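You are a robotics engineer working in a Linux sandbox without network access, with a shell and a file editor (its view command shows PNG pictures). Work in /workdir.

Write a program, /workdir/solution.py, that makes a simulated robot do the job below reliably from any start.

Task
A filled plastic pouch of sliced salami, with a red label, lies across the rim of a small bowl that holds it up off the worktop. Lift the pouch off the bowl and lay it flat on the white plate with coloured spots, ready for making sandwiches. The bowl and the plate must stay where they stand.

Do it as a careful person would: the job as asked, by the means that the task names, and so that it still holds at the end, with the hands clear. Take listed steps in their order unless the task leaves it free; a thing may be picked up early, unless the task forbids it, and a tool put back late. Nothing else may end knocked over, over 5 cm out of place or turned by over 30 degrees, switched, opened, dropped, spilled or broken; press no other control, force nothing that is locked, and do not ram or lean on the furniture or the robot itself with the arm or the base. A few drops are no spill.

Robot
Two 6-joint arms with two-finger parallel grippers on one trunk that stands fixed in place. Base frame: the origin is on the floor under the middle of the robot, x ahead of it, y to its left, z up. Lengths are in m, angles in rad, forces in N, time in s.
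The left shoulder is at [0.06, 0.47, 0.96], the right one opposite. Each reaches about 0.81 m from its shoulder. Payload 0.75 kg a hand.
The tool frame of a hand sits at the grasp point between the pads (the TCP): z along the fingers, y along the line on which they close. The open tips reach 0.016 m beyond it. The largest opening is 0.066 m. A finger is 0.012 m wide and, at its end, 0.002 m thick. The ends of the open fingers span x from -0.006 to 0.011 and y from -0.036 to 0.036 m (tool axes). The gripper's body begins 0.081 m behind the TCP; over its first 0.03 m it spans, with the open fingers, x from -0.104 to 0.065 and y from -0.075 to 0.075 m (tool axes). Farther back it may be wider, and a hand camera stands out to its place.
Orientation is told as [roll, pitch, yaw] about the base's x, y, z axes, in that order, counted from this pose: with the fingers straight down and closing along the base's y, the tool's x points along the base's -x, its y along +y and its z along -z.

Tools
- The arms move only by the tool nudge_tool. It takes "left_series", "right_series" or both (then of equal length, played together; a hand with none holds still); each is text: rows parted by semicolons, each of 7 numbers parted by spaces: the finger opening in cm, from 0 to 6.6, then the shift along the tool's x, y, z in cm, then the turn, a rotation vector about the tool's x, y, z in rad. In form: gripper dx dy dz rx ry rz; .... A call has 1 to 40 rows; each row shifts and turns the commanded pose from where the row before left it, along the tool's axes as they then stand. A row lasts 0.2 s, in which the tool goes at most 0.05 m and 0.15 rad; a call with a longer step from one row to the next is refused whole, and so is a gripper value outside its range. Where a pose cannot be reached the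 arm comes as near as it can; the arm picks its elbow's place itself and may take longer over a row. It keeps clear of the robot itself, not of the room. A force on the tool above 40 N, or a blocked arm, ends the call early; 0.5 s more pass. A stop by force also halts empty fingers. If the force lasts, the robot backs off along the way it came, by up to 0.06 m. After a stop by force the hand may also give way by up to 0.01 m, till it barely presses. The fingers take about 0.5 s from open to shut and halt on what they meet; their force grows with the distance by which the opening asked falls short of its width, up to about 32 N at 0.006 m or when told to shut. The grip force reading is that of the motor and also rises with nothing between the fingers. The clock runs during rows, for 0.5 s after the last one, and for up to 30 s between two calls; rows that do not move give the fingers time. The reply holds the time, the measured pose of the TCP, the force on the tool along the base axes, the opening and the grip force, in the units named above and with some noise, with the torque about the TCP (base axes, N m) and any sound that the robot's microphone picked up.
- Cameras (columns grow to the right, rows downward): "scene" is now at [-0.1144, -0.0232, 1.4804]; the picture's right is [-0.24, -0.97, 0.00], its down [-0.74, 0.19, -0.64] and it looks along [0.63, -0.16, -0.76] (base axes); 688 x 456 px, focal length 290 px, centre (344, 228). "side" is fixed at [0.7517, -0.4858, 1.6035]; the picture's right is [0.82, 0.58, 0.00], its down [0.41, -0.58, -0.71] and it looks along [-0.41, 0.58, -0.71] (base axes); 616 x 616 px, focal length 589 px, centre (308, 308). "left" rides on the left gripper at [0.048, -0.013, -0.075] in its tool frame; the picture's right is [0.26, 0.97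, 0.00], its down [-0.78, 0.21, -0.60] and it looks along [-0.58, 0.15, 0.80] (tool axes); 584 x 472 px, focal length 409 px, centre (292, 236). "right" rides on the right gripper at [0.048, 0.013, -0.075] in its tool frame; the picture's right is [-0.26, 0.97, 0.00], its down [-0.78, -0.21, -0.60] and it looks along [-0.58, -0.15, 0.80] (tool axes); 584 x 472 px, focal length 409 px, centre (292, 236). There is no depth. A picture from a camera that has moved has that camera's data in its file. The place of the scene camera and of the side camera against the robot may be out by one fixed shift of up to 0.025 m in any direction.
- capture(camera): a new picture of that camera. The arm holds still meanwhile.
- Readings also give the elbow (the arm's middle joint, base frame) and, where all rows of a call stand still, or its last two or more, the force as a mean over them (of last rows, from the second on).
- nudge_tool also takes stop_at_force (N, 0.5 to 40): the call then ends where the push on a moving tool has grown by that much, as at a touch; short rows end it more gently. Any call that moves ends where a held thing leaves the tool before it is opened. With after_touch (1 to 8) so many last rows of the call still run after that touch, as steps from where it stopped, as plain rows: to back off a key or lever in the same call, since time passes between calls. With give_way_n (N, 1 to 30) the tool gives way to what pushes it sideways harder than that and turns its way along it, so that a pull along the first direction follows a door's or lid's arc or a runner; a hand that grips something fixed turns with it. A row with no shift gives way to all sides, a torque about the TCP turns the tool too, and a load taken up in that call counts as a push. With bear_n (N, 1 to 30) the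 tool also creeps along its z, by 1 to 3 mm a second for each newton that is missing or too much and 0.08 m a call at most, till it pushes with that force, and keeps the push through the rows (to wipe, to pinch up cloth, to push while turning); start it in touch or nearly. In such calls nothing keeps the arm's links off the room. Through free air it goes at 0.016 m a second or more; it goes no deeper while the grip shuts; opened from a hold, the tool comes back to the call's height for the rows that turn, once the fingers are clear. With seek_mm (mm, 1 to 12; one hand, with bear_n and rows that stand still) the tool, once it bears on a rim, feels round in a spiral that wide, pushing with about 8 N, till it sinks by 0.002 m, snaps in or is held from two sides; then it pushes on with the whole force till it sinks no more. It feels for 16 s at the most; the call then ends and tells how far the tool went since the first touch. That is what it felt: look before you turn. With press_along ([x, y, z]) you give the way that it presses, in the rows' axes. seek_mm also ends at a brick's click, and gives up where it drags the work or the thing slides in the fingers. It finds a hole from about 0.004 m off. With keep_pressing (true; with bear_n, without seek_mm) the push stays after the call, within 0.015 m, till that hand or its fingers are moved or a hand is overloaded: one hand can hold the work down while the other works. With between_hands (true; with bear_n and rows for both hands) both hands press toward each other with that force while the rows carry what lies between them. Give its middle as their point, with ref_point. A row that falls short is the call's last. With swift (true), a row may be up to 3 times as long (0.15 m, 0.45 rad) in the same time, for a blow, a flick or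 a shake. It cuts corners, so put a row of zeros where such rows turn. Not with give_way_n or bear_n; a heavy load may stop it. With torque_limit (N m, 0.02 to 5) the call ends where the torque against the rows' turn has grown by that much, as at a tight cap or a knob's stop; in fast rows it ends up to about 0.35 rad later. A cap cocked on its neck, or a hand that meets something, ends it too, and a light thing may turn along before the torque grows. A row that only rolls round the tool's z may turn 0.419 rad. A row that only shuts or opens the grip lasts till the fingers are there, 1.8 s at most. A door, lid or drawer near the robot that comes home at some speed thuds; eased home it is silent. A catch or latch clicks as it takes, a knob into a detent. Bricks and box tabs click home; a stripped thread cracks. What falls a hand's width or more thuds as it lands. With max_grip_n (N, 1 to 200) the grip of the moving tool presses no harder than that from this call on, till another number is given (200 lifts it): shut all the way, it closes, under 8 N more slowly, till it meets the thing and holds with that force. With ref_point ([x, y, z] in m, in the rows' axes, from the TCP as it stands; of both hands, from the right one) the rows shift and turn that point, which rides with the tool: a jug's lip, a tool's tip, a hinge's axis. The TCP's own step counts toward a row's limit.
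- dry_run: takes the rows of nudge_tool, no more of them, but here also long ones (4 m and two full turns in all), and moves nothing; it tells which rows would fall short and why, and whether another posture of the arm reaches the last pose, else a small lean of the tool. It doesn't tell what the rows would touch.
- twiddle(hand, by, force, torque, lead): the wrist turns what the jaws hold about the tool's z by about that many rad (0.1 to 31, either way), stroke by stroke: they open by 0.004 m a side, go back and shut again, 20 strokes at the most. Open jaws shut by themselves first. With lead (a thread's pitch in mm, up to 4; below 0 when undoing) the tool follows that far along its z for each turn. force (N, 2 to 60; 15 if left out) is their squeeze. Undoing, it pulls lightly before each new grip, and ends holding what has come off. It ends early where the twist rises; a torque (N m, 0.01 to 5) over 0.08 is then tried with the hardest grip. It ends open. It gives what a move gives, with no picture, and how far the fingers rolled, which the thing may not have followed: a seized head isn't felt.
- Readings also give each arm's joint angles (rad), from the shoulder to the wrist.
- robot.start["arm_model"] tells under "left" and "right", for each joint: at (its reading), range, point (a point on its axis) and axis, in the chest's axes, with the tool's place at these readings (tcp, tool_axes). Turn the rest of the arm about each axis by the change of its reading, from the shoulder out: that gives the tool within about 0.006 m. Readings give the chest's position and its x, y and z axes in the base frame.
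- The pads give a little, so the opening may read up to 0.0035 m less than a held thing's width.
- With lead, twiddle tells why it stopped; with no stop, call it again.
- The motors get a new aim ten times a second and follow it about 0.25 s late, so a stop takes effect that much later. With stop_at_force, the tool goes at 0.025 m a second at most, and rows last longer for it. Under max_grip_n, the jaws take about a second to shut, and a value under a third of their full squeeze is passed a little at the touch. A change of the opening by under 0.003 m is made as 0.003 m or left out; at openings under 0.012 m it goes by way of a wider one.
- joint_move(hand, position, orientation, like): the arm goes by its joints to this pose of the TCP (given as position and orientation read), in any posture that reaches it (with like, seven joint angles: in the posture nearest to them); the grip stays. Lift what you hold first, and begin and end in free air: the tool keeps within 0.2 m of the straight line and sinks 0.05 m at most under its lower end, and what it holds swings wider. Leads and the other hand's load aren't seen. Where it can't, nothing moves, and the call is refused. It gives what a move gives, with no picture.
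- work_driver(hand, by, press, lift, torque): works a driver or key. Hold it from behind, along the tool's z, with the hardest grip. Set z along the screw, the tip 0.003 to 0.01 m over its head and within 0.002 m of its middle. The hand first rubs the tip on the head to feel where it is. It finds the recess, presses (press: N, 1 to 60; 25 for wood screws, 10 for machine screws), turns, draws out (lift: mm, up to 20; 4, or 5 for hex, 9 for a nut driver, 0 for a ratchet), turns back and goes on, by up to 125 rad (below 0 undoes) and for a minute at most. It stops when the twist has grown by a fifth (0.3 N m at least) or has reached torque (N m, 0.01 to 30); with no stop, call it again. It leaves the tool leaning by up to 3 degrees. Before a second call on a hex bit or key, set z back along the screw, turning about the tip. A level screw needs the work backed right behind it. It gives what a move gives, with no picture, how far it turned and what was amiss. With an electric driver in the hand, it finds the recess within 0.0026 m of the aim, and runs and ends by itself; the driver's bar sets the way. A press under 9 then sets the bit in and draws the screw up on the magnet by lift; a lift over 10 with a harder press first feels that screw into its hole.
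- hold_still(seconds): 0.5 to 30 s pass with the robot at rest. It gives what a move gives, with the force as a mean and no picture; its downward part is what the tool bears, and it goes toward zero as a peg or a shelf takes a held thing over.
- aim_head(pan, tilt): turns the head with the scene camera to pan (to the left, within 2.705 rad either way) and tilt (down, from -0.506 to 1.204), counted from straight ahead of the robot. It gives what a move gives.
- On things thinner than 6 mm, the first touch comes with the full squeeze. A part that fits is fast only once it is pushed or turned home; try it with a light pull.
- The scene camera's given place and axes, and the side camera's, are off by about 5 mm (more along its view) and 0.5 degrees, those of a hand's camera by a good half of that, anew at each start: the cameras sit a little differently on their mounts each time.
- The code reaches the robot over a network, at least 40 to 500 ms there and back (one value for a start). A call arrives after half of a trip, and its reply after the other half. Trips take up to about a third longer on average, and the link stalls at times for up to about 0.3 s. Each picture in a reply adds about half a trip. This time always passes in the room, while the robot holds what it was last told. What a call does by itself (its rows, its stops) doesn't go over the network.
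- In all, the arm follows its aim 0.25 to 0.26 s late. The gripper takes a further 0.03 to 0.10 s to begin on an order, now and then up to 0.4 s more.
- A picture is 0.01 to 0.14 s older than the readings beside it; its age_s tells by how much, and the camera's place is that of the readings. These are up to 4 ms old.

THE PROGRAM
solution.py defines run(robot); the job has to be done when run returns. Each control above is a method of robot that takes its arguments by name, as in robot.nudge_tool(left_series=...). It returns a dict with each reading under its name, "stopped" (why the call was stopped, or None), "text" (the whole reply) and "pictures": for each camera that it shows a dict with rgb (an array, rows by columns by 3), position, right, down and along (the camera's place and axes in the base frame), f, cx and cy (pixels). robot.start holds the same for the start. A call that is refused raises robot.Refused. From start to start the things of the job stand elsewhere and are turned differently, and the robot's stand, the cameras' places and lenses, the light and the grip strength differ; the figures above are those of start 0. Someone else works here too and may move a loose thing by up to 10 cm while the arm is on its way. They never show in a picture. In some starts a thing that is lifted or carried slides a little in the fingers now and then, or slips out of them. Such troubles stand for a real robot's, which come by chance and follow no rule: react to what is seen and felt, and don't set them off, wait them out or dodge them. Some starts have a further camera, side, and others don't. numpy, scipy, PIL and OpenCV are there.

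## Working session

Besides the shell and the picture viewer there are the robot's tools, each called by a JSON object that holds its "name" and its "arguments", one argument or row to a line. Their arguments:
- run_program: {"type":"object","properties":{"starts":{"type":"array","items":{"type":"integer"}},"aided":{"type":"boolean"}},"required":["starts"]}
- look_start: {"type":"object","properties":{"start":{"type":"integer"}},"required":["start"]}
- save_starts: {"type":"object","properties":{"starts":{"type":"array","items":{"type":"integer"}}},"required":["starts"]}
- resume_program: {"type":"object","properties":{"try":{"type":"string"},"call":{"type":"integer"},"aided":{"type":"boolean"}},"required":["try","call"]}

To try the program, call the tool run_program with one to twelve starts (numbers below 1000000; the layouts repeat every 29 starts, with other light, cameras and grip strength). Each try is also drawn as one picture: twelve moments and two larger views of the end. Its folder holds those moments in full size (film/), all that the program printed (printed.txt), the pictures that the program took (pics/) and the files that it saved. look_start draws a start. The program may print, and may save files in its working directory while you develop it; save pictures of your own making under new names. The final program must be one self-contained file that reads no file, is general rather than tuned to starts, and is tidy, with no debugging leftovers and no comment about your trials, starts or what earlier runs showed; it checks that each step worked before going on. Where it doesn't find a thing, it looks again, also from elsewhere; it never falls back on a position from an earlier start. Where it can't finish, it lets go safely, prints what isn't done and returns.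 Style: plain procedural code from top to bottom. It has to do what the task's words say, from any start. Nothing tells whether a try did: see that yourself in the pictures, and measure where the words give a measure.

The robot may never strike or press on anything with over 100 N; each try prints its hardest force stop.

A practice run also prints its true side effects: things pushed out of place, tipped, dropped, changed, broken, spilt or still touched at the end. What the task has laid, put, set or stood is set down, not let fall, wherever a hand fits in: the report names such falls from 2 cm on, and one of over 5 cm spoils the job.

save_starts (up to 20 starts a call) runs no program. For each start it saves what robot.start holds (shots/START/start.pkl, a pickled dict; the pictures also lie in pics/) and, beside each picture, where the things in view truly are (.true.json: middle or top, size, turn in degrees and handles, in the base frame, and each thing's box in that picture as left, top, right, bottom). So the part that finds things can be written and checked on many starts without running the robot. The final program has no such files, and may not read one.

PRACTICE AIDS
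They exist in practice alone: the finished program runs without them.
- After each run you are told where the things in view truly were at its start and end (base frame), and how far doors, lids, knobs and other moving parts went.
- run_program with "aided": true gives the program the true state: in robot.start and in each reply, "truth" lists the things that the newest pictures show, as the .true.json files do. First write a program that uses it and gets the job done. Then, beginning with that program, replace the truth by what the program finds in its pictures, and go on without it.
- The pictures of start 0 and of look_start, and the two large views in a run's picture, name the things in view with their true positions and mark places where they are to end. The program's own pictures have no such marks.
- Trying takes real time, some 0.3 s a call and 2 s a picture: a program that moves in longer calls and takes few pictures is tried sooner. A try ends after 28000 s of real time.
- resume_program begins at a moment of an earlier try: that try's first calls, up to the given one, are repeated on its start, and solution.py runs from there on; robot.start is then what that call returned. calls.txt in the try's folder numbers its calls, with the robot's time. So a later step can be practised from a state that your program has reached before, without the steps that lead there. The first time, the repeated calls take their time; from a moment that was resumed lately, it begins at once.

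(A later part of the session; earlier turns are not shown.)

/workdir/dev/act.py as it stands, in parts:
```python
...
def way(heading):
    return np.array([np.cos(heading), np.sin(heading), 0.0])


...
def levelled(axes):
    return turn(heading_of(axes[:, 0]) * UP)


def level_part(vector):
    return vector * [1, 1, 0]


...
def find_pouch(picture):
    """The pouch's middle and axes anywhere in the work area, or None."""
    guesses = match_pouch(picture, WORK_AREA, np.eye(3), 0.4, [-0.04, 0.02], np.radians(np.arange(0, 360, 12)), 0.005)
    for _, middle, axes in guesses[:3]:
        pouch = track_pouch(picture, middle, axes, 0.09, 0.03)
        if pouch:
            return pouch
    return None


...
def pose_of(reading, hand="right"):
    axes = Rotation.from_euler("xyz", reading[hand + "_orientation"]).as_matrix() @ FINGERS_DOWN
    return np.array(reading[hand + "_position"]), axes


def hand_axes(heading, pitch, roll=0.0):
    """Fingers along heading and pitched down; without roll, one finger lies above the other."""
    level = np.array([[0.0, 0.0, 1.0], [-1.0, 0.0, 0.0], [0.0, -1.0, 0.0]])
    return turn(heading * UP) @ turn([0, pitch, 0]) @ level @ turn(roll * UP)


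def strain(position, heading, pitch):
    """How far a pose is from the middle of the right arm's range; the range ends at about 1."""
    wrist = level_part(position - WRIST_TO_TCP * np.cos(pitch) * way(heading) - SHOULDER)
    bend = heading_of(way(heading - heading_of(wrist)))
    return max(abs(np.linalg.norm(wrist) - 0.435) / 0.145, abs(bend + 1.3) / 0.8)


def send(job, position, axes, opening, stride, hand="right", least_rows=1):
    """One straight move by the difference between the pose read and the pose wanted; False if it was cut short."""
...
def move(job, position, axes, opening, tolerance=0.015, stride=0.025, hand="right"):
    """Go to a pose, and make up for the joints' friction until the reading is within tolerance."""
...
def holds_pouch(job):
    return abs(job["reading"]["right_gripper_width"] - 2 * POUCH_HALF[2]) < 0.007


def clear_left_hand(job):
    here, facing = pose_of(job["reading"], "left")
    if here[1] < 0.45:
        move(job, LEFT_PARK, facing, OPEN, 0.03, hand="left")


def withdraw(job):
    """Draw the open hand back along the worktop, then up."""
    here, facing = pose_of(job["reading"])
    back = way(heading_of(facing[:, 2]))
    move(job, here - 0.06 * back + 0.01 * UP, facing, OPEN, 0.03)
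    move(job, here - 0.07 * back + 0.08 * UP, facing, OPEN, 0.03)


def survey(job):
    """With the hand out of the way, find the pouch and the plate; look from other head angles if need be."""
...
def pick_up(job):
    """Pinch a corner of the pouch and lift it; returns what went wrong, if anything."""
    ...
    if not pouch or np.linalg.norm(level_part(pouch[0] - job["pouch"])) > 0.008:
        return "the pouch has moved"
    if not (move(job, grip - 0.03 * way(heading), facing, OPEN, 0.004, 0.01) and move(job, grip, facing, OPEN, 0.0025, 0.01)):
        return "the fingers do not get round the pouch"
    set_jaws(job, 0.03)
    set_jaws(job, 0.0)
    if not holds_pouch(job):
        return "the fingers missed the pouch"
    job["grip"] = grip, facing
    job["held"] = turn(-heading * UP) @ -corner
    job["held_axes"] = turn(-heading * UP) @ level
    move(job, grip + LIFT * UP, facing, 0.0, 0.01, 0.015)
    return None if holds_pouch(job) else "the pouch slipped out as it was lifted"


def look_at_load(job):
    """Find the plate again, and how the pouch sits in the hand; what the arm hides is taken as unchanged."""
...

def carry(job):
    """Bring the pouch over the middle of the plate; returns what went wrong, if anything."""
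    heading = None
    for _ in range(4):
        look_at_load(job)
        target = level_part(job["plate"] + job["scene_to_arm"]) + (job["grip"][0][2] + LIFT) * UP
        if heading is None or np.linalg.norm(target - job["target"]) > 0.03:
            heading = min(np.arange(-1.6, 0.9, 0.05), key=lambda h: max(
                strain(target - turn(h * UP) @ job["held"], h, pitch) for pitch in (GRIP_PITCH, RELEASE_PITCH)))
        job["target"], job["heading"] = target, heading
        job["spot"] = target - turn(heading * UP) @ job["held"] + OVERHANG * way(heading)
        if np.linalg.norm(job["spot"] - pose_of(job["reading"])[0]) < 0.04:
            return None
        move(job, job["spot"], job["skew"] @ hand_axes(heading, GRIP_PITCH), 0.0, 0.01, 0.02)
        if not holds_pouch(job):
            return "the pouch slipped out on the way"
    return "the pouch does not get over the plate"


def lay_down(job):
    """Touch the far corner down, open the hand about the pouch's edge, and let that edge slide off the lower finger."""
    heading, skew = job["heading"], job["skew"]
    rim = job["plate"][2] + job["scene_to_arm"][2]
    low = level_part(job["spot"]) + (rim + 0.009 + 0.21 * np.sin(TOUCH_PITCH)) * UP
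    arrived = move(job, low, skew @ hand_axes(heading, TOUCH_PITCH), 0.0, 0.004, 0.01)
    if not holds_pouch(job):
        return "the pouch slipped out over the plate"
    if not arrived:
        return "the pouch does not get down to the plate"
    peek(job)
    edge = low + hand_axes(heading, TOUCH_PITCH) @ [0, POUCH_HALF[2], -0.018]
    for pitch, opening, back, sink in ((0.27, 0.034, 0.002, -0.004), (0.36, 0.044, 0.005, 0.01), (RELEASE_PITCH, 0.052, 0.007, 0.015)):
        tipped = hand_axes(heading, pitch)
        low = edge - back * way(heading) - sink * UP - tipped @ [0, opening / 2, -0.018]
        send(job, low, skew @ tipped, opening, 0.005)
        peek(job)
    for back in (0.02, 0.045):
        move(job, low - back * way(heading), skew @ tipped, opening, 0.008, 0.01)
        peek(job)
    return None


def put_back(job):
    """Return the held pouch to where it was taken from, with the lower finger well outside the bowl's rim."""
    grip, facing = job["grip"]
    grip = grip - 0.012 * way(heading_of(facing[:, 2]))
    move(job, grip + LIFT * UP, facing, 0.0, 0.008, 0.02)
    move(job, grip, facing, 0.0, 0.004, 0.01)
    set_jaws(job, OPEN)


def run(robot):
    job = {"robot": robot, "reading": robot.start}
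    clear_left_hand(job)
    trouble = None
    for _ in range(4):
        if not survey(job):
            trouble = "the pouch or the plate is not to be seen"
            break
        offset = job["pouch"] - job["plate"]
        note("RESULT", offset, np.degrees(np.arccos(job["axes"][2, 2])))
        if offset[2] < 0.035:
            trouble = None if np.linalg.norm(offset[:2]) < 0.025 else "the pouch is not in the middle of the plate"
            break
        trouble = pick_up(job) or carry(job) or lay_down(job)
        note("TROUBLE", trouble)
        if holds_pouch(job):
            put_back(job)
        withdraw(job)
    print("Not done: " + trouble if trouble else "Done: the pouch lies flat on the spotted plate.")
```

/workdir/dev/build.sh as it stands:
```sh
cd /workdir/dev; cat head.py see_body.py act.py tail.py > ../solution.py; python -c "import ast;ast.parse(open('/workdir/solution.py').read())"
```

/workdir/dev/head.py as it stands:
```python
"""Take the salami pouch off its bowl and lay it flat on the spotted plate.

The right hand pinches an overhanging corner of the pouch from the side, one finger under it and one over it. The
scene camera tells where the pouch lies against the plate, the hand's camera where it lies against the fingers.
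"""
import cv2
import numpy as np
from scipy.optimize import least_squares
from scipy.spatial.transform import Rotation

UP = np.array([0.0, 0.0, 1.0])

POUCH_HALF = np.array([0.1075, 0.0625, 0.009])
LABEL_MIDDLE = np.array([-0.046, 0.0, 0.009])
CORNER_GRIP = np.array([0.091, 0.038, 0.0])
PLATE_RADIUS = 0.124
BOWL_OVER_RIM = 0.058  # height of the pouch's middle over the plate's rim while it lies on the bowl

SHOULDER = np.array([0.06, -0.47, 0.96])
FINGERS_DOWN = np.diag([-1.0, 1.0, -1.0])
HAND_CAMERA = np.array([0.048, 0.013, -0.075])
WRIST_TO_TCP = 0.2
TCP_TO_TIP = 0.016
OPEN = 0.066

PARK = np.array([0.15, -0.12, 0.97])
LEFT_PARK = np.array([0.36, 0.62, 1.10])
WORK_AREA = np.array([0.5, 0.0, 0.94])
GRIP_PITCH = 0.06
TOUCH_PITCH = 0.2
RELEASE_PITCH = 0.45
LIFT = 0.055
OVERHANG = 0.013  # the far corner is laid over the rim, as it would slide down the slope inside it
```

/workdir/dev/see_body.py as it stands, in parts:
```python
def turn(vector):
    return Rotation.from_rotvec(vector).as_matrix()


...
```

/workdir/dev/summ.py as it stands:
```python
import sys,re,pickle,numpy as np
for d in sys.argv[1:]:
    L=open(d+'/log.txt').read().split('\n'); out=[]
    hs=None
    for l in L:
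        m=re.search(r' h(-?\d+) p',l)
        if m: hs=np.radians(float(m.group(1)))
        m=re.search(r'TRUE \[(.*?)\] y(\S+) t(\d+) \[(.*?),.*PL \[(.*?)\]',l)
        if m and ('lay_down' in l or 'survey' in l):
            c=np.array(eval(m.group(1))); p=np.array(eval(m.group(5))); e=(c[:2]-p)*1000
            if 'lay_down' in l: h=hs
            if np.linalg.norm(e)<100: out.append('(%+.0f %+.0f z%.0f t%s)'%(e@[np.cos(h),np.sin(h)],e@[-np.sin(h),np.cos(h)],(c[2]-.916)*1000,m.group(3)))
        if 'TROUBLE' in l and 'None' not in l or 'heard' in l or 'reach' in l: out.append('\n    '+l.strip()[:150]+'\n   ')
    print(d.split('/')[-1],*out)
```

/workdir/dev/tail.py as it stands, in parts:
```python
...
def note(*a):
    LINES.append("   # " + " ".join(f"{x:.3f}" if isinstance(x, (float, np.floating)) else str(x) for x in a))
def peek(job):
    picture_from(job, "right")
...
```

```bash
cd /workdir/runs; python ../dev/summ.py 012_start* 011_start*; for s in 1 5 2; do echo == $s; grep -E "lay_down|RESULT" 012_start$s/log.txt | tail -n +2 | sed -e 's/lay_down:[0-9]*//; s/ captu//; s/ nudge//; s/ PL .*//' | cut -c1-120; done
```

```text
012_start1 (+0 -2 z25 t11) (-4 -3 z18 t10) (-7 -4 z18 t10) (-8 -4 z15 t9) (-25 -5 z9 t10) (-38 -5 z9 t10) (-45 -5 z-1 t2)
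012_start10 (+9 -4 z25 t8) (+9 -5 z16 t7) (+9 -4 z15 t7) (+9 -3 z12 t5) (+6 -6 z10 t4) (+13 -6 z0 t1) (+13 -6 z0 t1)
012_start12 (+7 -3 z24 t8) (+6 -1 z17 t7) (+6 -1 z13 t6) (+5 -2 z11 t4) (+1 -3 z9 t4) (-20 -1 z7 t7) (-34 +1 z-1 t2)
012_start2 (+13 -0 z26 t12) (+12 -1 z18 t9) (+12 -1 z20 t9) (+12 -2 z17 t8) (+11 -3 z15 t7) (+24 -9 z-2 t3) (+24 -9 z-2 t3)
012_start3 (+7 -1 z26 t12) (+8 -2 z21 t10) (+7 -1 z18 t8) (+10 -3 z14 t6) (+13 -7 z-1 t1) (+13 -7 z-1 t1) (+13 -7 z-1 t1)
012_start4 (+6 -2 z22 t10) (+5 -3 z16 t7) (+6 -3 z15 t6) (+7 -4 z12 t5) (+13 -5 z0 t1) (+13 -5 z0 t1) (+13 -5 z0 t1)
012_start5 (+7 +1 z25 t10) (+5 -0 z16 t7) (+5 -0 z16 t7) (+7 +1 z14 t6) (+2 +1 z15 t7) (-22 -2 z7 t7) (-47 -3 z-2 t4)
012_start6 (+2 +4 z24 t12) (-1 +1 z17 t9) (-4 +0 z17 t9) (-5 +1 z15 t9) (-21 -0 z12 t10) (-33 -1 z7 t9) (-45 -2 z-1 t3)
012_start8 (+5 -2 z24 t10) (+4 -3 z19 t9) (+4 -1 z18 t8) (+5 -2 z14 t6) (+5 -5 z12 t6) (+13 -7 z0 t1) (+13 -7 z0 t1)
012_start9 (+10 -2 z27 t10) (+9 -1 z20 t9) (+9 -1 z18 t8) (+9 -1 z15 t6) (+7 -2 z14 t6) (+10 -6 z0 t1) (+10 -6 z0 t1)
011_start0 (+8 -4 z24 t11) (+11 -1 z15 t7) (+9 -2 z14 t6) (+11 -5 z0 t1) (+11 -5 z0 t1)
011_start11 (+16 +1 z25 t12) (+22 -0 z14 t7) (+18 -1 z12 t6) (+20 -6 z-1 t2) (+20 -6 z-1 t2)
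011_start4 (+8 +3 z24 t11) (+25 -1 z11 t5) (+25 -7 z-2 t3) (+25 -7 z-2 t3) (+25 -7 z-2 t3)
011_start7 (+11 -4 z28 t13) (+12 -3 z20 t9) (+9 -1 z18 t8) (+12 -8 z0 t1) (+12 -8 z0 t1)
== 1
21   t37.4 [ 0.421 -0.219  0.988] h-31 p7.3 w17.5 Fz2.9 
22   t38.7 [ 0.42  -0.214  0.969] h-30 p7.7 w17.5 Fz3.3 
23 right  TRUE [0.507, -0.263, 0.941] y-53.0 t11 [0.909, 0.973]
24   t40.5 [ 0.418 -0.214  0.966] h-31 p10.7 w33.8 Fz-9.0 
25 right  TRUE [0.503, -0.262, 0.934] y-53.0 t10 [0.907, 0.962]
26   t43.1 [ 0.417 -0.216  0.971] h-30 p16.7 w44.5 Fz-7.6 
27 right  TRUE [0.5, -0.261, 0.934] y-53.0 t10 [0.905, 0.962]
28   t45.1 [ 0.42  -0.215  0.965] h-31 p21.9 w50.5 Fz-9.3 
29 right  TRUE [0.499, -0.26, 0.931] y-54.0 t9 [0.904, 0.957]
30   t46.7 [ 0.405 -0.205  0.966] h-30 p22.0 w50.5 Fz-7.8 
31 right  TRUE [0.484, -0.253, 0.925] y-55.0 t10 [0.894, 0.957]
32   t48.3 [ 0.38  -0.194  0.969] h-30 p21.8 w50.5 Fz-7.0 
33 right  TRUE [0.473, -0.246, 0.925] y-54.0 t10 [0.894, 0.956]
   # RESULT [-0.031  0.014  0.001] 0.988
== 5
22   t35.6 [ 0.448 -0.169  0.982] h-20 p7.6 w17.2 Fz3.4 
23   t36.6 [ 0.448 -0.166  0.963] h-20 p8.6 w17.2 Fz3.5 
24 right  TRUE [0.529, -0.192, 0.941] y-42.0 t10 [0.911, 0.971]
25   t38.1 [ 0.445 -0.166  0.956] h-20 p12.4 w33.5 Fz-8.3 
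26 right  TRUE [0.527, -0.192, 0.932] y-42.0 t7 [0.908, 0.955]
27   t39.8 [ 0.443 -0.167  0.96 ] h-20 p17.7 w44.1 Fz-8.4 
28 right  TRUE [0.527, -0.192, 0.932] y-42.0 t7 [0.908, 0.956]
29   t42.0 [ 0.447 -0.164  0.957] h-20 p22.8 w52.3 Fz-8.2 
30 right  TRUE [0.529, -0.191, 0.93] y-43.0 t6 [0.908, 0.952]
31   t43.2 [ 0.432 -0.157  0.963] h-19 p22.7 w52.3 Fz-5.6 
32 right  TRUE [0.524, -0.19, 0.931] y-43.0 t7 [0.909, 0.953]
33   t44.6 [ 0.404 -0.153  0.959] h-20 p22.7 w52.3 Fz-4.7 
34 right  TRUE [0.501, -0.184, 0.923] y-40.0 t7 [0.899, 0.947]
   # RESULT [-0.04   0.011  0.005] 1.607
== 2
20   t36.3 [ 0.425 -0.185  0.977] h-22 p13.5 w17.5 Fz2.6 
21   t37.5 [ 0.424 -0.184  0.958] h-21 p14.2 w17.5 Fz3.6 
22 right  TRUE [0.517, -0.213, 0.942] y-45.0 t12 [0.907, 0.977]
23   t39.2 [ 0.421 -0.183  0.952] h-22 p17.7 w34.2 Fz-9.3 
24 right  TRUE [0.516, -0.213, 0.934] y-44.0 t9 [0.907, 0.961]
25   t41.5 [ 0.424 -0.182  0.958] h-21 p22.9 w44.5 Fz-9.1 
26 right  TRUE [0.516, -0.213, 0.936] y-45.0 t9 [0.907, 0.964]
27   t43.4 [ 0.424 -0.183  0.954] h-21 p28.5 w50.5 Fz-9.8 
28 right  TRUE [0.516, -0.214, 0.933] y-44.0 t8 [0.907, 0.958]
29   t44.7 [ 0.409 -0.175  0.957] h-21 p28.3 w50.5 Fz-8.6 
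30 right  TRUE [0.514, -0.215, 0.931] y-43.0 t7 [0.907, 0.955]
31   t46.3 [ 0.383 -0.165  0.956] h-21 p28.0 w50.5 Fz-6.2 
32 right  TRUE [0.524, -0.225, 0.914] y-42.0 t3 [0.9, 0.928]
   # RESULT [ 0.018 -0.016  0.009] 3.434
```

```bash
cd /workdir/dev; python - <<'E'
h=open('head.py').read()
h=h.replace("OVERHANG = 0.013","OVERHANG = 0.016").replace("RELEASE_PITCH = 0.45","RELEASE_PITCH = 0.56")
open('head.py','w').write(h)
s=open('act.py').read()
s=s.replace("((0.27, 0.034, 0.002, -0.004), (0.36, 0.044, 0.005, 0.01), (RELEASE_PITCH, 0.052, 0.007, 0.015))","((0.27, 0.034, 0.001, -0.004), (0.38, 0.044, 0.003, 0.012), (RELEASE_PITCH, 0.052, 0.005, 0.016))")
s=s.replace('''    for back in (0.02, 0.045):
        move(job, low - back * way(heading), skew @ tipped, opening, 0.008, 0.01)
        peek(job)
''','''    send(job, low - 0.05 * way(heading), skew @ tipped, opening, 0.025)
    peek(job)
''')
s=s.replace('''def put_back(job):''','''def push_to_middle(job):
    """Push the lying pouch to the plate's middle with the shut fingertips, just above the plate's rim."""
    gap = level_part(job["plate"] - job["pouch"])
    length = np.linalg.norm(gap)
    along = gap / length
    outline = min(POUCH_HALF[:2] / (np.abs(levelled(job["axes"]).T @ along)[:2] + 1e-6))
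    end = job["plate"] + job["scene_to_arm"] - outline * along + 0.009 * UP
    start = end - (length + 0.025) * along
    options = [(heading, 0.7 if way(heading) @ along > 0.5 else 1.05) for heading in np.arange(-1.6, 0.9, 0.05)]
    heading, pitch = min(options, key=lambda option: max(strain(start, *option), strain(end, *option), 0.6)
                         - 0.3 * way(option[0]) @ along)
    facing = job["skew"] @ hand_axes(heading, pitch)
    tip = hand_axes(heading, pitch)[:, 2] * TCP_TO_TIP
    note("push", gap, outline, np.degrees(heading), pitch)
    if not (move(job, level_part(start) + (PARK[2] + 0.08) * UP, facing, 0.0, 0.02)
            and move(job, start - tip + 0.02 * UP, facing, 0.0, 0.01, 0.015)
            and move(job, start - tip, facing, 0.0, 0.003, 0.005)):
        return "the fingers do not get to the pouch's edge"
    peek(job)
    for point in np.linspace(start, end, int(length / 0.008) + 4)[1:]:
        if not send(job, point - tip, facing, 0.0, 0.004):
            break
        peek(job)
    move(job, point - tip - 0.01 * along + 0.08 * UP, facing, 0.0, 0.03)
    return "the pouch is not in the middle of the plate"


def put_back(job):''')
s=s.replace('''    if pouch:
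        job["held"] = spin.T''','''    if pouch:
        job["held"] = spin.T''')
a=s.index("def run(")
s=s[:a]+'''def run(robot):
    job = {"robot": robot, "reading": robot.start}
    clear_left_hand(job)
    trouble = None
    for _ in range(5):
        if not survey(job):
            trouble = "the pouch or the plate is not to be seen"
            break
        offset = job["pouch"] - job["plate"]
        note("RESULT", offset, np.degrees(np.arccos(job["axes"][2, 2])))
        if offset[2] < 0.035:
            if np.linalg.norm(offset[:2]) < 0.025:
                trouble = None
                break
            trouble = push_to_middle(job)
            continue
        trouble = pick_up(job) or carry(job) or lay_down(job)
        note("TROUBLE", trouble)
        if holds_pouch(job):
            put_back(job)
        withdraw(job)
    print("Not done: " + trouble if trouble else "Done: the pouch lies flat on the spotted plate.")
'''
open('act.py','w').write(s)
E
sh build.sh; sed -i "s/if m and ('lay_down' in l or 'survey' in l):/if m and ('lay_down' in l or 'survey' in l or 'push' in l):/" summ.py
```

```text
(no output)
```

{"name": "run_program", "arguments": {
  "starts": [30,34,35,41,13,14,15,16],
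  "aided": true
}}

```text
start 30: the program ran to its end; ended at 51 s after 36 calls; force stops 0; side effects: none; picture: runs/013_start30/film.png
truly, at the start (base frame, m): sliced meat pack middle [0.5, 0.03, 0.967], turned 0.0 degrees; spotted plate middle [0.508, -0.261, 0.899], turned 73.0 degrees; mug middle [0.67, 0.765, 0.937], turned -140.0 degrees; sandwich pack cover middle [0.706, 0.635, 0.939], turned -96.0 degrees; cereal bowl middle [0.5, 0.03, 0.924], turned -90.0 degrees; ham sandwich middle [0.71, 0.635, 0.916]; sandwich pack middle [0.71, 0.635, 0.894], turned -96.0 degrees; sandwich pack cover middle [0.701, 0.524, 0.939], turned -82.0 degrees; cheese sandwich middle [0.704, 0.525, 0.915]; sandwich pack middle [0.705, 0.525, 0.894], turned -82.0 degrees; top drawer middle [0.547, 0.68, 0.643], slid to 0.0 (shut 0.0, open 0.38)
truly, at the end (base frame, m): sliced meat pack middle [0.513, -0.268, 0.917], turned -48.0 degrees; spotted plate middle [0.508, -0.261, 0.899], turned 73.0 degrees; mug middle [0.67, 0.765, 0.937], turned -140.0 degrees; sandwich pack cover middle [0.706, 0.635, 0.939], turned -96.0 degrees; ham sandwich middle [0.71, 0.635, 0.916]; sandwich pack middle [0.71, 0.635, 0.894], turned -96.0 degrees; sandwich pack cover middle [0.701, 0.524, 0.939], turned -82.0 degrees; cheese sandwich middle [0.704, 0.525, 0.915]; sandwich pack middle [0.705, 0.525, 0.894], turned -82.0 degrees; cereal bowl middle [0.5, 0.03, 0.924], turned -90.0 degrees; toaster browning dial middle [0.682, 0.94, 0.928], turned to 100.0 degrees (shut 0.0, open 250.0); top drawer middle [0.547, 0.68, 0.643], slid to 0.0 (shut 0.0, open 0.38)
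truly, parts that move: top drawer slides from 0 (shut) to 380 (open) mm: 0 at the start, 0 to 0 on the way, 0 at the end; toaster browning dial turns from 0 (shut) to 250 (open) degrees: 100 at the start, 100 to 100 on the way, 100 at the end
Done: the pouch lies flat on the spotted plate.

start 34: the program ran to its end; ended at 48 s after 36 calls; force stops 0; side effects: none; picture: runs/013_start34/film.png
truly, at the start (base frame, m): sliced meat pack middle [0.45, 0.08, 0.967], turned 0.0 degrees; spotted plate middle [0.522, -0.19, 0.899], turned 151.0 degrees; sandwich pack cover middle [0.656, 0.685, 0.939], turned -96.0 degrees; mug middle [0.62, 0.815, 0.937], turned -140.0 degrees; ham sandwich middle [0.66, 0.685, 0.916]; sandwich pack cover middle [0.651, 0.574, 0.939], turned -82.0 degrees; sandwich pack middle [0.66, 0.685, 0.894], turned -96.0 degrees; cheese sandwich middle [0.654, 0.575, 0.915]; cereal bowl middle [0.45, 0.08, 0.924], turned -90.0 degrees; sandwich pack middle [0.655, 0.575, 0.894], turned -82.0 degrees; top drawer middle [0.497, 0.73, 0.643], slid to 0.0 (shut 0.0, open 0.38)
truly, at the end (base frame, m): sliced meat pack middle [0.534, -0.2, 0.915], turned -39.0 degrees; spotted plate middle [0.522, -0.19, 0.899], turned 151.0 degrees; sandwich pack cover middle [0.656, 0.685, 0.939], turned -96.0 degrees; mug middle [0.62, 0.815, 0.937], turned -140.0 degrees; ham sandwich middle [0.66, 0.685, 0.916]; sandwich pack cover middle [0.651, 0.574, 0.939], turned -82.0 degrees; sandwich pack middle [0.66, 0.685, 0.894], turned -96.0 degrees; cheese sandwich middle [0.654, 0.575, 0.915]; sandwich pack middle [0.655, 0.575, 0.894], turned -82.0 degrees; cereal bowl middle [0.45, 0.08, 0.924], turned -90.0 degrees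; toaster browning dial middle [0.632, 0.99, 0.928], turned to 100.0 degrees (shut 0.0, open 250.0); top drawer middle [0.497, 0.73, 0.643], slid to 0.0 (shut 0.0, open 0.38)
truly, parts that move: top drawer slides from 0 (shut) to 380 (open) mm: 0 at the start, 0 to 0 on the way, 0 at the end; toaster browning dial turns from 0 (shut) to 250 (open) degrees: 100 at the start, 100 to 100 on the way, 100 at the end
Done: the pouch lies flat on the spotted plate.

start 35: the program ran to its end; ended at 47 s after 35 calls; force stops 0; side effects: none; picture: runs/013_start35/film.png
truly, at the start (base frame, m): sliced meat pack middle [0.45, 0.08, 0.967], turned 0.0 degrees; spotted plate middle [0.424, -0.17, 0.899], turned -107.0 degrees; cereal bowl middle [0.45, 0.08, 0.924], turned -90.0 degrees; mug middle [0.62, 0.815, 0.937], turned -140.0 degrees; sandwich pack cover middle [0.656, 0.685, 0.939], turned -96.0 degrees; ham sandwich middle [0.66, 0.685, 0.916]; sandwich pack cover middle [0.651, 0.574, 0.939], turned -82.0 degrees; sandwich pack middle [0.66, 0.685, 0.894], turned -96.0 degrees; cheese sandwich middle [0.654, 0.575, 0.915]; sandwich pack middle [0.655, 0.575, 0.894], turned -82.0 degrees; top drawer middle [0.497, 0.73, 0.643], slid to 0.0 (shut 0.0, open 0.38)
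truly, at the end (base frame, m): sliced meat pack middle [0.432, -0.178, 0.916], turned -40.0 degrees; spotted plate middle [0.424, -0.17, 0.899], turned -107.0 degrees; mug middle [0.62, 0.815, 0.937], turned -140.0 degrees; sandwich pack cover middle [0.656, 0.685, 0.939], turned -96.0 degrees; ham sandwich middle [0.66, 0.685, 0.916]; sandwich pack cover middle [0.651, 0.574, 0.939], turned -82.0 degrees; sandwich pack middle [0.66, 0.685, 0.894], turned -96.0 degrees; cheese sandwich middle [0.654, 0.575, 0.915]; cereal bowl middle [0.45, 0.08, 0.924], turned -90.0 degrees; sandwich pack middle [0.655, 0.575, 0.894], turned -82.0 degrees; toaster browning dial middle [0.632, 0.99, 0.928], turned to 100.0 degrees (shut 0.0, open 250.0); top drawer middle [0.497, 0.73, 0.643], slid to 0.0 (shut 0.0, open 0.38)
truly, parts that move: top drawer slides from 0 (shut) to 380 (open) mm: 0 at the start, 0 to 0 on the way, 0 at the end; toaster browning dial turns from 0 (shut) to 250 (open) degrees: 100 at the start, 100 to 100 on the way, 100 at the end
Done: the pouch lies flat on the spotted plate.

start 41: the program ran to its end; ended at 51 s after 35 calls; force stops 0; side effects: none; picture: runs/013_start41/film.png
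truly, at the start (base frame, m): sliced meat pack middle [0.5, 0.08, 0.967], turned 0.0 degrees; spotted plate middle [0.462, -0.321, 0.899], turned 177.0 degrees; sandwich pack cover middle [0.706, 0.685, 0.939], turned -96.0 degrees; sandwich pack cover middle [0.701, 0.574, 0.939], turned -82.0 degrees; ham sandwich middle [0.71, 0.685, 0.916]; cheese sandwich middle [0.705, 0.574, 0.915]; mug middle [0.67, 0.815, 0.937], turned -140.0 degrees; sandwich pack middle [0.71, 0.685, 0.894], turned -96.0 degrees; sandwich pack middle [0.705, 0.575, 0.894], turned -82.0 degrees
truly, at the end (base frame, m): sliced meat pack middle [0.458, -0.328, 0.918], turned -60.0 degrees; spotted plate middle [0.462, -0.321, 0.899], turned 177.0 degrees; sandwich pack cover middle [0.706, 0.685, 0.939], turned -96.0 degrees; sandwich pack cover middle [0.701, 0.574, 0.939], turned -82.0 degrees; ham sandwich middle [0.71, 0.685, 0.916]; cheese sandwich middle [0.705, 0.574, 0.915]; mug middle [0.67, 0.815, 0.937], turned -140.0 degrees; sandwich pack middle [0.71, 0.685, 0.894], turned -96.0 degrees; sandwich pack middle [0.705, 0.575, 0.894], turned -82.0 degrees; cereal bowl middle [0.5, 0.08, 0.924], turned -90.0 degrees
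truly, parts that move: microwave door turns from 0 (shut) to 98 (open) degrees: 0 at the start, 0 to 0 on the way, 0 at the end
Done: the pouch lies flat on the spotted plate.

start 13: the program ran to its end; ended at 47 s after 36 calls; force stops 0; side effects: none; picture: runs/013_start13/film.png
truly, at the start (base frame, m): sliced meat pack middle [0.5, 0.13, 0.967], turned 0.0 degrees; spotted plate middle [0.503, -0.147, 0.899], turned 135.0 degrees; cereal bowl middle [0.5, 0.13, 0.924], turned -90.0 degrees; sandwich pack cover middle [0.706, 0.735, 0.939], turned -96.0 degrees; mug middle [0.67, 0.865, 0.937], turned -140.0 degrees; sandwich pack cover middle [0.701, 0.624, 0.939], turned -82.0 degrees; ham sandwich middle [0.71, 0.735, 0.916]; cheese sandwich middle [0.704, 0.625, 0.915]; sandwich pack middle [0.71, 0.735, 0.894], turned -96.0 degrees; sandwich pack middle [0.705, 0.625, 0.894], turned -82.0 degrees
truly, at the end (base frame, m): sliced meat pack middle [0.514, -0.155, 0.916], turned -36.0 degrees; spotted plate middle [0.503, -0.147, 0.899], turned 135.0 degrees; sandwich pack cover middle [0.706, 0.735, 0.939], turned -96.0 degrees; mug middle [0.67, 0.865, 0.937], turned -140.0 degrees; sandwich pack cover middle [0.701, 0.624, 0.939], turned -82.0 degrees; ham sandwich middle [0.71, 0.735, 0.916]; cheese sandwich middle [0.704, 0.625, 0.915]; sandwich pack middle [0.71, 0.735, 0.894], turned -96.0 degrees; sandwich pack middle [0.705, 0.625, 0.894], turned -82.0 degrees; cereal bowl middle [0.5, 0.13, 0.924], turned -90.0 degrees
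Done: the pouch lies flat on the spotted plate.

start 14: the program ran to its end; ended at 54 s after 35 calls; force stops 0; side effects: none; picture: runs/013_start14/film.png
truly, at the start (base frame, m): sliced meat pack middle [0.4, 0.13, 0.967], turned 0.0 degrees; spotted plate middle [0.491, -0.167, 0.899], turned -146.0 degrees; sandwich pack cover middle [0.606, 0.735, 0.939], turned -96.0 degrees; sandwich pack cover middle [0.601, 0.624, 0.939], turned -82.0 degrees; ham sandwich middle [0.61, 0.735, 0.916]; cheese sandwich middle [0.605, 0.624, 0.915]; mug middle [0.57, 0.865, 0.937], turned -140.0 degrees; sandwich pack middle [0.61, 0.735, 0.894], turned -96.0 degrees; sandwich pack middle [0.605, 0.625, 0.894], turned -82.0 degrees; cereal bowl middle [0.4, 0.13, 0.924], turned -90.0 degrees; top drawer middle [0.447, 0.78, 0.643], slid to 0.0 (shut 0.0, open 0.38); side plate middle [0.65, 0.45, 0.9], turned -90.0 degrees; still water bottle middle [0.75, 0.83, 0.996], turned -90.0 degrees
truly, at the end (base frame, m): sliced meat pack middle [0.507, -0.179, 0.915], turned -37.0 degrees; spotted plate middle [0.491, -0.167, 0.899], turned -146.0 degrees; sandwich pack cover middle [0.606, 0.735, 0.939], turned -96.0 degrees; sandwich pack cover middle [0.601, 0.624, 0.939], turned -82.0 degrees; ham sandwich middle [0.61, 0.735, 0.916]; cheese sandwich middle [0.605, 0.624, 0.915]; mug middle [0.57, 0.865, 0.937], turned -140.0 degrees; sandwich pack middle [0.61, 0.735, 0.894], turned -96.0 degrees; sandwich pack middle [0.605, 0.625, 0.894], turned -82.0 degrees; cereal bowl middle [0.4, 0.13, 0.924], turned -90.0 degrees; toaster browning dial middle [0.582, 1.04, 0.928], turned to 100.0 degrees (shut 0.0, open 250.0); top drawer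 middle [0.447, 0.78, 0.643], slid to 0.0 (shut 0.0, open 0.38); lid middle [0.75, 0.83, 1.1], turned -90.0 degrees; side plate middle [0.65, 0.45, 0.9], turned -90.0 degrees; still water bottle middle [0.75, 0.83, 0.996], turned -90.0 degrees
truly, parts that move: top drawer slides from 0 (shut) to 380 (open) mm: 0 at the start, 0 to 0 on the way, 0 at the end; microwave door turns from 0 (shut) to 98 (open) degrees: 0 at the start, 0 to 0 on the way, 0 at the end; toaster browning dial turns from 0 (shut) to 250 (open) degrees: 100 at the start, 100 to 100 on the way, 100 at the end
Done: the pouch lies flat on the spotted plate.

start 15: the program ran to its end; ended at 56 s after 36 calls; force stops 0; side effects: none; picture: runs/013_start15/film.png
truly, at the start (base frame, m): sliced meat pack middle [0.45, 0.08, 0.967], turned 0.0 degrees; spotted plate middle [0.576, -0.228, 0.899], turned 113.0 degrees; sandwich pack cover middle [0.656, 0.685, 0.939], turned -96.0 degrees; mug middle [0.62, 0.815, 0.937], turned -140.0 degrees; ham sandwich middle [0.66, 0.685, 0.916]; sandwich pack cover middle [0.651, 0.574, 0.939], turned -82.0 degrees; cheese sandwich middle [0.655, 0.574, 0.915]; sandwich pack middle [0.66, 0.685, 0.894], turned -96.0 degrees; sandwich pack middle [0.655, 0.575, 0.894], turned -82.0 degrees; cereal bowl middle [0.45, 0.08, 0.924], turned -90.0 degrees; toaster browning dial middle [0.632, 0.99, 0.928], turned to 100.0 degrees (shut 0.0, open 250.0); top drawer middle [0.497, 0.73, 0.643], slid to 0.0 (shut 0.0, open 0.38)
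truly, at the end (base frame, m): sliced meat pack middle [0.585, -0.238, 0.916], turned -41.0 degrees; spotted plate middle [0.577, -0.228, 0.899], turned 112.0 degrees; sandwich pack cover middle [0.656, 0.685, 0.939], turned -96.0 degrees; mug middle [0.62, 0.815, 0.937], turned -140.0 degrees; ham sandwich middle [0.66, 0.685, 0.916]; sandwich pack cover middle [0.651, 0.574, 0.939], turned -82.0 degrees; cheese sandwich middle [0.655, 0.574, 0.915]; sandwich pack middle [0.66, 0.685, 0.894], turned -96.0 degrees; sandwich pack middle [0.655, 0.575, 0.894], turned -82.0 degrees; cereal bowl middle [0.45, 0.08, 0.924], turned -90.0 degrees; toaster browning dial middle [0.632, 0.99, 0.928], turned to 100.0 degrees (shut 0.0, open 250.0); top drawer middle [0.497, 0.73, 0.643], slid to 0.0 (shut 0.0, open 0.38)
truly, parts that move: toaster browning dial turns from 0 (shut) to 250 (open) degrees: 100 at the start, 100 to 100 on the way, 100 at the end; top drawer slides from 0 (shut) to 380 (open) mm: 0 at the start, 0 to 0 on the way, 0 at the end; microwave door turns from 0 (shut) to 98 (open) degrees: 0 at the start, 0 to 0 on the way, 0 at the end
Done: the pouch lies flat on the spotted plate.

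start 16: the program ran to its end; ended at 94 s after 80 calls; force stops 0; side effects: none; picture: runs/013_start16/film.png
truly, at the start (base frame, m): sliced meat pack middle [0.5, 0.13, 0.967], turned 0.0 degrees; spotted plate middle [0.507, -0.122, 0.899], turned 68.0 degrees; cereal bowl middle [0.5, 0.13, 0.924], turned -90.0 degrees; sandwich pack cover middle [0.706, 0.735, 0.939], turned -96.0 degrees; mug middle [0.67, 0.865, 0.937], turned -140.0 degrees; sandwich pack cover middle [0.701, 0.624, 0.939], turned -82.0 degrees; ham sandwich middle [0.71, 0.735, 0.916]; cheese sandwich middle [0.705, 0.624, 0.915]; sandwich pack middle [0.71, 0.735, 0.894], turned -96.0 degrees; sandwich pack middle [0.705, 0.625, 0.894], turned -82.0 degrees
truly, at the end (base frame, m): sliced meat pack middle [0.496, -0.11, 0.916], turned -31.0 degrees; spotted plate middle [0.507, -0.122, 0.899], turned 68.0 degrees; sandwich pack cover middle [0.706, 0.735, 0.939], turned -96.0 degrees; mug middle [0.67, 0.865, 0.937], turned -140.0 degrees; sandwich pack cover middle [0.701, 0.624, 0.939], turned -82.0 degrees; ham sandwich middle [0.71, 0.735, 0.916]; cheese sandwich middle [0.705, 0.624, 0.915]; cereal bowl middle [0.5, 0.13, 0.924], turned -90.0 degrees; sandwich pack middle [0.71, 0.735, 0.894], turned -96.0 degrees; sandwich pack middle [0.705, 0.625, 0.894], turned -82.0 degrees
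Done: the pouch lies flat on the spotted plate.
```

```bash
cd /workdir/runs; python ../dev/summ.py 013_start*;  grep -A60 -E "TROUBLE" 013_start16/log.txt | sed -e 's/push_to_middle:[0-9]*//; s/ captu//; s/ nudge//; s/ PL .*//' | cut -c1-110 | grep -v "TRUE \[0.5[23]" | head -50
```

```text
013_start13 (+14 -1 z21 t10) (+12 +0 z12 t5) (+14 -0 z13 t6) (+17 -3 z9 t4) (+13 -5 z0 t1) (+13 -5 z0 t1)
013_start14 (+15 -0 z25 t12) (+13 -1 z15 t7) (+15 -1 z16 t8) (+20 -4 z11 t5) (+18 -8 z-1 t2) (+18 -8 z-1 t2)
013_start15 (+11 +1 z26 t12) (+10 -1 z16 t7) (+12 -0 z18 t8) (+16 -2 z13 t6) (+11 -7 z0 t1) (+11 -7 z0 t1)
013_start16 (+9 -5 z22 t10) (+7 -3 z14 t6) (+8 -2 z16 t7) (+8 -2 z13 t6) (-20 -1 z7 t7) (-32 -0 z0 t1) (-32 -0 z0 t1) (-32 -0 z0 t1) (-32 -0 z0 t1) (-32 -0 z0 t1) (-32 -0 z0 t1) (-32 -0 z0 t1) (-30 +4 z-1 t2) (-30 +4 z-1 t2) (-30 +4 z-1 t2) (-30 +4 z-1 t2) (-30 +4 z-1 t2) (-30 +4 z-1 t2) (-29 +4 z-1 t2) (-20 +11 z-2 t2) (-12 +11 z0 t1) (-12 +11 z0 t1)
013_start30 (+3 -2 z25 t10) (+3 -3 z16 t8) (+3 -2 z16 t7) (+7 -1 z13 t5) (+8 -4 z1 t1) (+8 -4 z1 t1)
013_start34 (+9 -3 z22 t10) (+7 -4 z13 t5) (+8 -2 z14 t6) (+15 -4 z10 t5) (+15 -6 z-1 t1) (+15 -6 z-1 t1)
013_start35 (+16 -4 z21 t11) (+14 -7 z13 t6) (+14 -4 z14 t6) (+14 -5 z11 t5) (+9 -6 z0 t1) (+9 -6 z0 t1)
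013_start41 (+14 -7 z24 t8) (+14 -5 z16 t8) (+13 -5 z13 t6) (+14 -4 z9 t4) (+0 -8 z2 t0) (+0 -8 z2 t0)
   # TROUBLE None
36  withdraw:307 t49.1 [ 0.314 -0.078  0.979] h-6 p26.8 w66.0 Fz-4.0 
37  withdraw:308 t50.3 [ 0.303 -0.082  1.041] h-7 p27.1 w66.0 Fz-9.3 
38  survey:313 t52.3 [ 0.15  -0.118  0.989] h15 p8.2 w66.0 Fz6.3 
39  survey:313 t53.2 [ 0.149 -0.12   0.972] h15 p7.8 w66.0 Fz5.6 
40 scene survey:317 TRUE [0.475, -0.119, 0.916] y-36.0 t1 [0.904, 0.928]
   # pouch 0.780 [ 0.488 -0.133  0.919] [ -1.335  -0.363 -36.857]
   # plate 0.230 0.833 [ 0.519 -0.136  0.91 ] 0.126
   # RESULT [-0.03   0.002  0.009] 1.360
   # push [ 0.03  -0.002 -0.   ] 0.116 -2.865 0.700
41   t56.1 [ 0.319 -0.1    1.043] h-1 p35.4 w0.0 Fz-4.4 
42   t57.9 [ 0.312 -0.096  0.965] h-1 p35.8 w0.0 Fz6.0 
43   t59.7 [ 0.309 -0.097  0.938] h-1 p35.3 w0.0 Fz7.3 
44 right  TRUE [0.475, -0.119, 0.916] y-36.0 t1 [0.904, 0.928]
45   t61.1 [ 0.316 -0.099  0.936] h-1 p35.3 w0.0 Fz5.6 
46 right  TRUE [0.475, -0.119, 0.916] y-36.0 t1 [0.904, 0.928]
47   t62.8 [ 0.327 -0.103  0.936] h-1 p35.5 w0.0 Fz1.3 
48 right  TRUE [0.475, -0.119, 0.916] y-36.0 t1 [0.904, 0.928]
49   t64.2 [ 0.337 -0.101  0.939] h-1 p35.5 w0.0 Fz1.7 
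50 right  TRUE [0.475, -0.119, 0.916] y-36.0 t1 [0.904, 0.928]
51   t65.6 [ 0.345 -0.1    0.938] h-1 p35.7 w0.0 Fz3.2 
52 right  TRUE [0.475, -0.119, 0.916] y-36.0 t1 [0.904, 0.928]
53   t67.0 [ 0.355 -0.101  0.937] h-1 p35.6 w0.0 Fz-0.3 
54 right  TRUE [0.475, -0.119, 0.916] y-36.0 t1 [0.904, 0.928]
55   t68.4 [ 0.365 -0.103  0.939] h-2 p35.6 w0.0 Fz1.9 
56 right  TRUE [0.478, -0.115, 0.915] y-36.0 t2 [0.902, 0.928]
57   t70.0 [ 0.357 -0.1    1.   ] h-2 p35.7 w0.0 Fz-9.3 
58  survey:313 t72.4 [ 0.151 -0.118  0.988] h15 p7.5 w66.0 Fz5.3 
59  survey:313 t73.2 [ 0.15  -0.12   0.973] h15 p7.9 w66.0 Fz6.3 
60 scene survey:317 TRUE [0.478, -0.115, 0.915] y-36.0 t2 [0.902, 0.928]
   # pouch 0.774 [ 0.491 -0.129  0.92 ] [ -1.692   0.034 -36.602]
   # plate 0.260 0.817 [ 0.519 -0.136  0.91 ] 0.126
   # RESULT [-0.028  0.006  0.01 ] 1.664
   # push [ 0.028 -0.006 -0.   ] 0.117 -14.324 0.700
61   t76.3 [ 0.322 -0.075  1.041] h-12 p35.1 w0.0 Fz-3.6 
62   t78.1 [ 0.317 -0.068  0.964] h-13 p35.9 w0.0 Fz6.2 
63   t80.2 [ 0.314 -0.071  0.938] h-12 p35.2 w0.0 Fz6.4 
64 right  TRUE [0.478, -0.115, 0.915] y-36.0 t2 [0.902, 0.928]
65   t81.6 [ 0.319 -0.071  0.936] h-12 p35.2 w0.0 Fz4.1 
66 right  TRUE [0.478, -0.115, 0.915] y-36.0 t2 [0.902, 0.928]
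67   t83.2 [ 0.332 -0.074  0.935] h-12 p35.5 w0.0 Fz2.8 
68 right  TRUE [0.478, -0.115, 0.915] y-36.0 t2 [0.902, 0.928]
69   t84.6 [ 0.341 -0.077  0.935] h-12 p35.3 w0.0 Fz2.8 
70 right  TRUE [0.478, -0.115, 0.915] y-36.0 t2 [0.902, 0.928]
71   t86.0 [ 0.347 -0.08   0.935] h-12 p35.4 w0.0 Fz-0.4 
72 right  TRUE [0.479, -0.115, 0.915] y-36.0 t2 [0.902, 0.928]
73   t87.4 [ 0.358 -0.081  0.937] h-12 p35.5 w0.0 Fz-2.2 
74 right  TRUE [0.488, -0.109, 0.914] y-32.0 t2 [0.901, 0.928]
75   t88.8 [ 0.367 -0.082  0.939] h-12 p35.4 w0.0 Fz-1.2 
76 right  TRUE [0.496, -0.11, 0.916] y-31.0 t1 [0.904, 0.927]
```

```bash
cd /workdir/dev; python - <<'E'
h=open('head.py').read()
h=h.replace("RELEASE_PITCH = 0.56\n","")
h+='''
# Steps of the release: the hand's pitch, its opening, how far the lower fingertip is drawn back, its height over the rim.
RELEASE = ((0.27, 0.034, 0.0015, 0.040), (0.38, 0.044, 0.005, 0.022), (0.5, 0.056, 0.012, 0.014),
           (0.72, 0.062, 0.026, 0.012), (0.72, 0.062, 0.06, 0.016))
'''
open('head.py','w').write(h)
s=open('act.py').read()
a=s.index("def carry(job)"); b=s.index("def put_back")
s=s[:a]+'''def choose_heading(job, point, short, pitches):
    """The heading that suits the arm and keeps the hand off the bowl, with the TCP this far short of a point."""
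    def cost(heading):
        position = point - turn(heading * UP) @ short
        body = position + turn(heading * UP) @ [-0.1, 0.02, 0]
        room = np.linalg.norm(level_part(body - job["bowl"] - job["scene_to_arm"]))
        return max(strain(position, heading, pitch) for pitch in pitches) + 20 * max(0, 0.2 - room)

    return min(np.arange(-1.6, 0.9, 0.05), key=cost)


def carry(job):
    """Bring the pouch over the middle of the plate; returns what went wrong, if anything."""
    aim = None
    for _ in range(4):
        look_at_load(job)
        target = level_part(job["plate"] + job["scene_to_arm"]) + (job["grip"][0][2] + LIFT) * UP
        if aim is None or np.linalg.norm(target - aim) > 0.03:
            aim, heading = target, choose_heading(job, target, job["held"], (GRIP_PITCH, RELEASE[-1][0]))
        job["spot"], job["heading"] = target - turn(heading * UP) @ job["held"] + OVERHANG * way(heading), heading
        if np.linalg.norm(job["spot"] - pose_of(job["reading"])[0]) < 0.04:
            return None
        move(job, job["spot"], job["skew"] @ hand_axes(heading, GRIP_PITCH), 0.0, 0.01, 0.02)
        if not holds_pouch(job):
            return "the pouch slipped out on the way"
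    return "the pouch does not get over the plate"


def lay_down(job):
    """Touch the far corner down, open the hand, and let the near edge slide down the lower finger as that draws back."""
    heading, skew = job["heading"], job["skew"]
    rim = job["plate"][2] + job["scene_to_arm"][2]
    low = level_part(job["spot"]) + (rim + POUCH_HALF[2] + 0.21 * np.sin(TOUCH_PITCH)) * UP
    arrived = move(job, low, skew @ hand_axes(heading, TOUCH_PITCH), 0.0, 0.004, 0.01)
    if not holds_pouch(job):
        return "the pouch slipped out over the plate"
    if not arrived:
        return "the pouch does not get down to the plate"
    peek(job)
    tip = level_part(low + hand_axes(heading, TOUCH_PITCH) @ [0, POUCH_HALF[2], TCP_TO_TIP])
    for pitch, opening, back, height in RELEASE:
        tipped = hand_axes(heading, pitch)
        position = tip - back * way(heading) + (rim + height) * UP - tipped @ [0, opening / 2, TCP_TO_TIP]
        send(job, position, skew @ tipped, opening, 0.008)
        peek(job)
    return None


def push_to_middle(job):
    """Push the lying pouch toward the plate's middle by one of its sides, with the shut fingertips just over the rim."""
    level = levelled(job["axes"])
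    gap = level.T @ (job["plate"] - job["pouch"])
    axis = np.abs(gap[:2]).argmax()
    along, length = level[:, axis] * np.sign(gap[axis]), abs(gap[axis]) + 0.032
    start = level_part(job["pouch"] - (POUCH_HALF[axis] + 0.025) * along) + (job["plate"][2] + 0.009) * UP
    if np.linalg.norm(level_part(start - job["bowl"])) < 0.1:
        return "the bowl leaves no room to push the pouch to the middle of the plate"
    start = start + job["scene_to_arm"]
    heading = choose_heading(job, start, np.zeros(3), (0.7, 1.05))
    tipped = hand_axes(heading, 0.7 if way(heading) @ along > 0.5 else 1.05)
    start, facing = start - TCP_TO_TIP * tipped[:, 2], job["skew"] @ tipped
    note("push", gap, np.degrees(heading), along)
    if not (move(job, start + 0.12 * UP, facing, 0.0, 0.02) and move(job, start + 0.025 * UP, facing, 0.0, 0.01, 0.015)
            and move(job, start, facing, 0.0, 0.003, 0.005)):
        return "the fingers do not get to the pouch's edge"
    for way_gone in np.linspace(0, length, int(length / 0.008) + 2)[1:]:
        if not send(job, start + way_gone * along, facing, 0.0, 0.004):
            break
        peek(job)
    move(job, start + (way_gone - 0.01) * along + 0.1 * UP, facing, 0.0, 0.03)
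    return "the pouch is not in the middle of the plate"


'''+s[b:]
s=s.replace('''    job["grip"] = grip, facing
''','''    job["grip"], job["bowl"] = (grip, facing), job["pouch"]
''')
s=s.replace('''    move(job, here - 0.06 * back + 0.01 * UP, facing, OPEN, 0.03)
    move(job, here - 0.07 * back + 0.08 * UP, facing, OPEN, 0.03)
''','''    move(job, here - 0.06 * back + 0.015 * UP, facing, OPEN, 0.03)
    move(job, here - 0.07 * back + 0.08 * UP, facing, OPEN, 0.03)
''')
open('act.py','w').write(s)
E
sh build.sh
```

```text
(no output)
```

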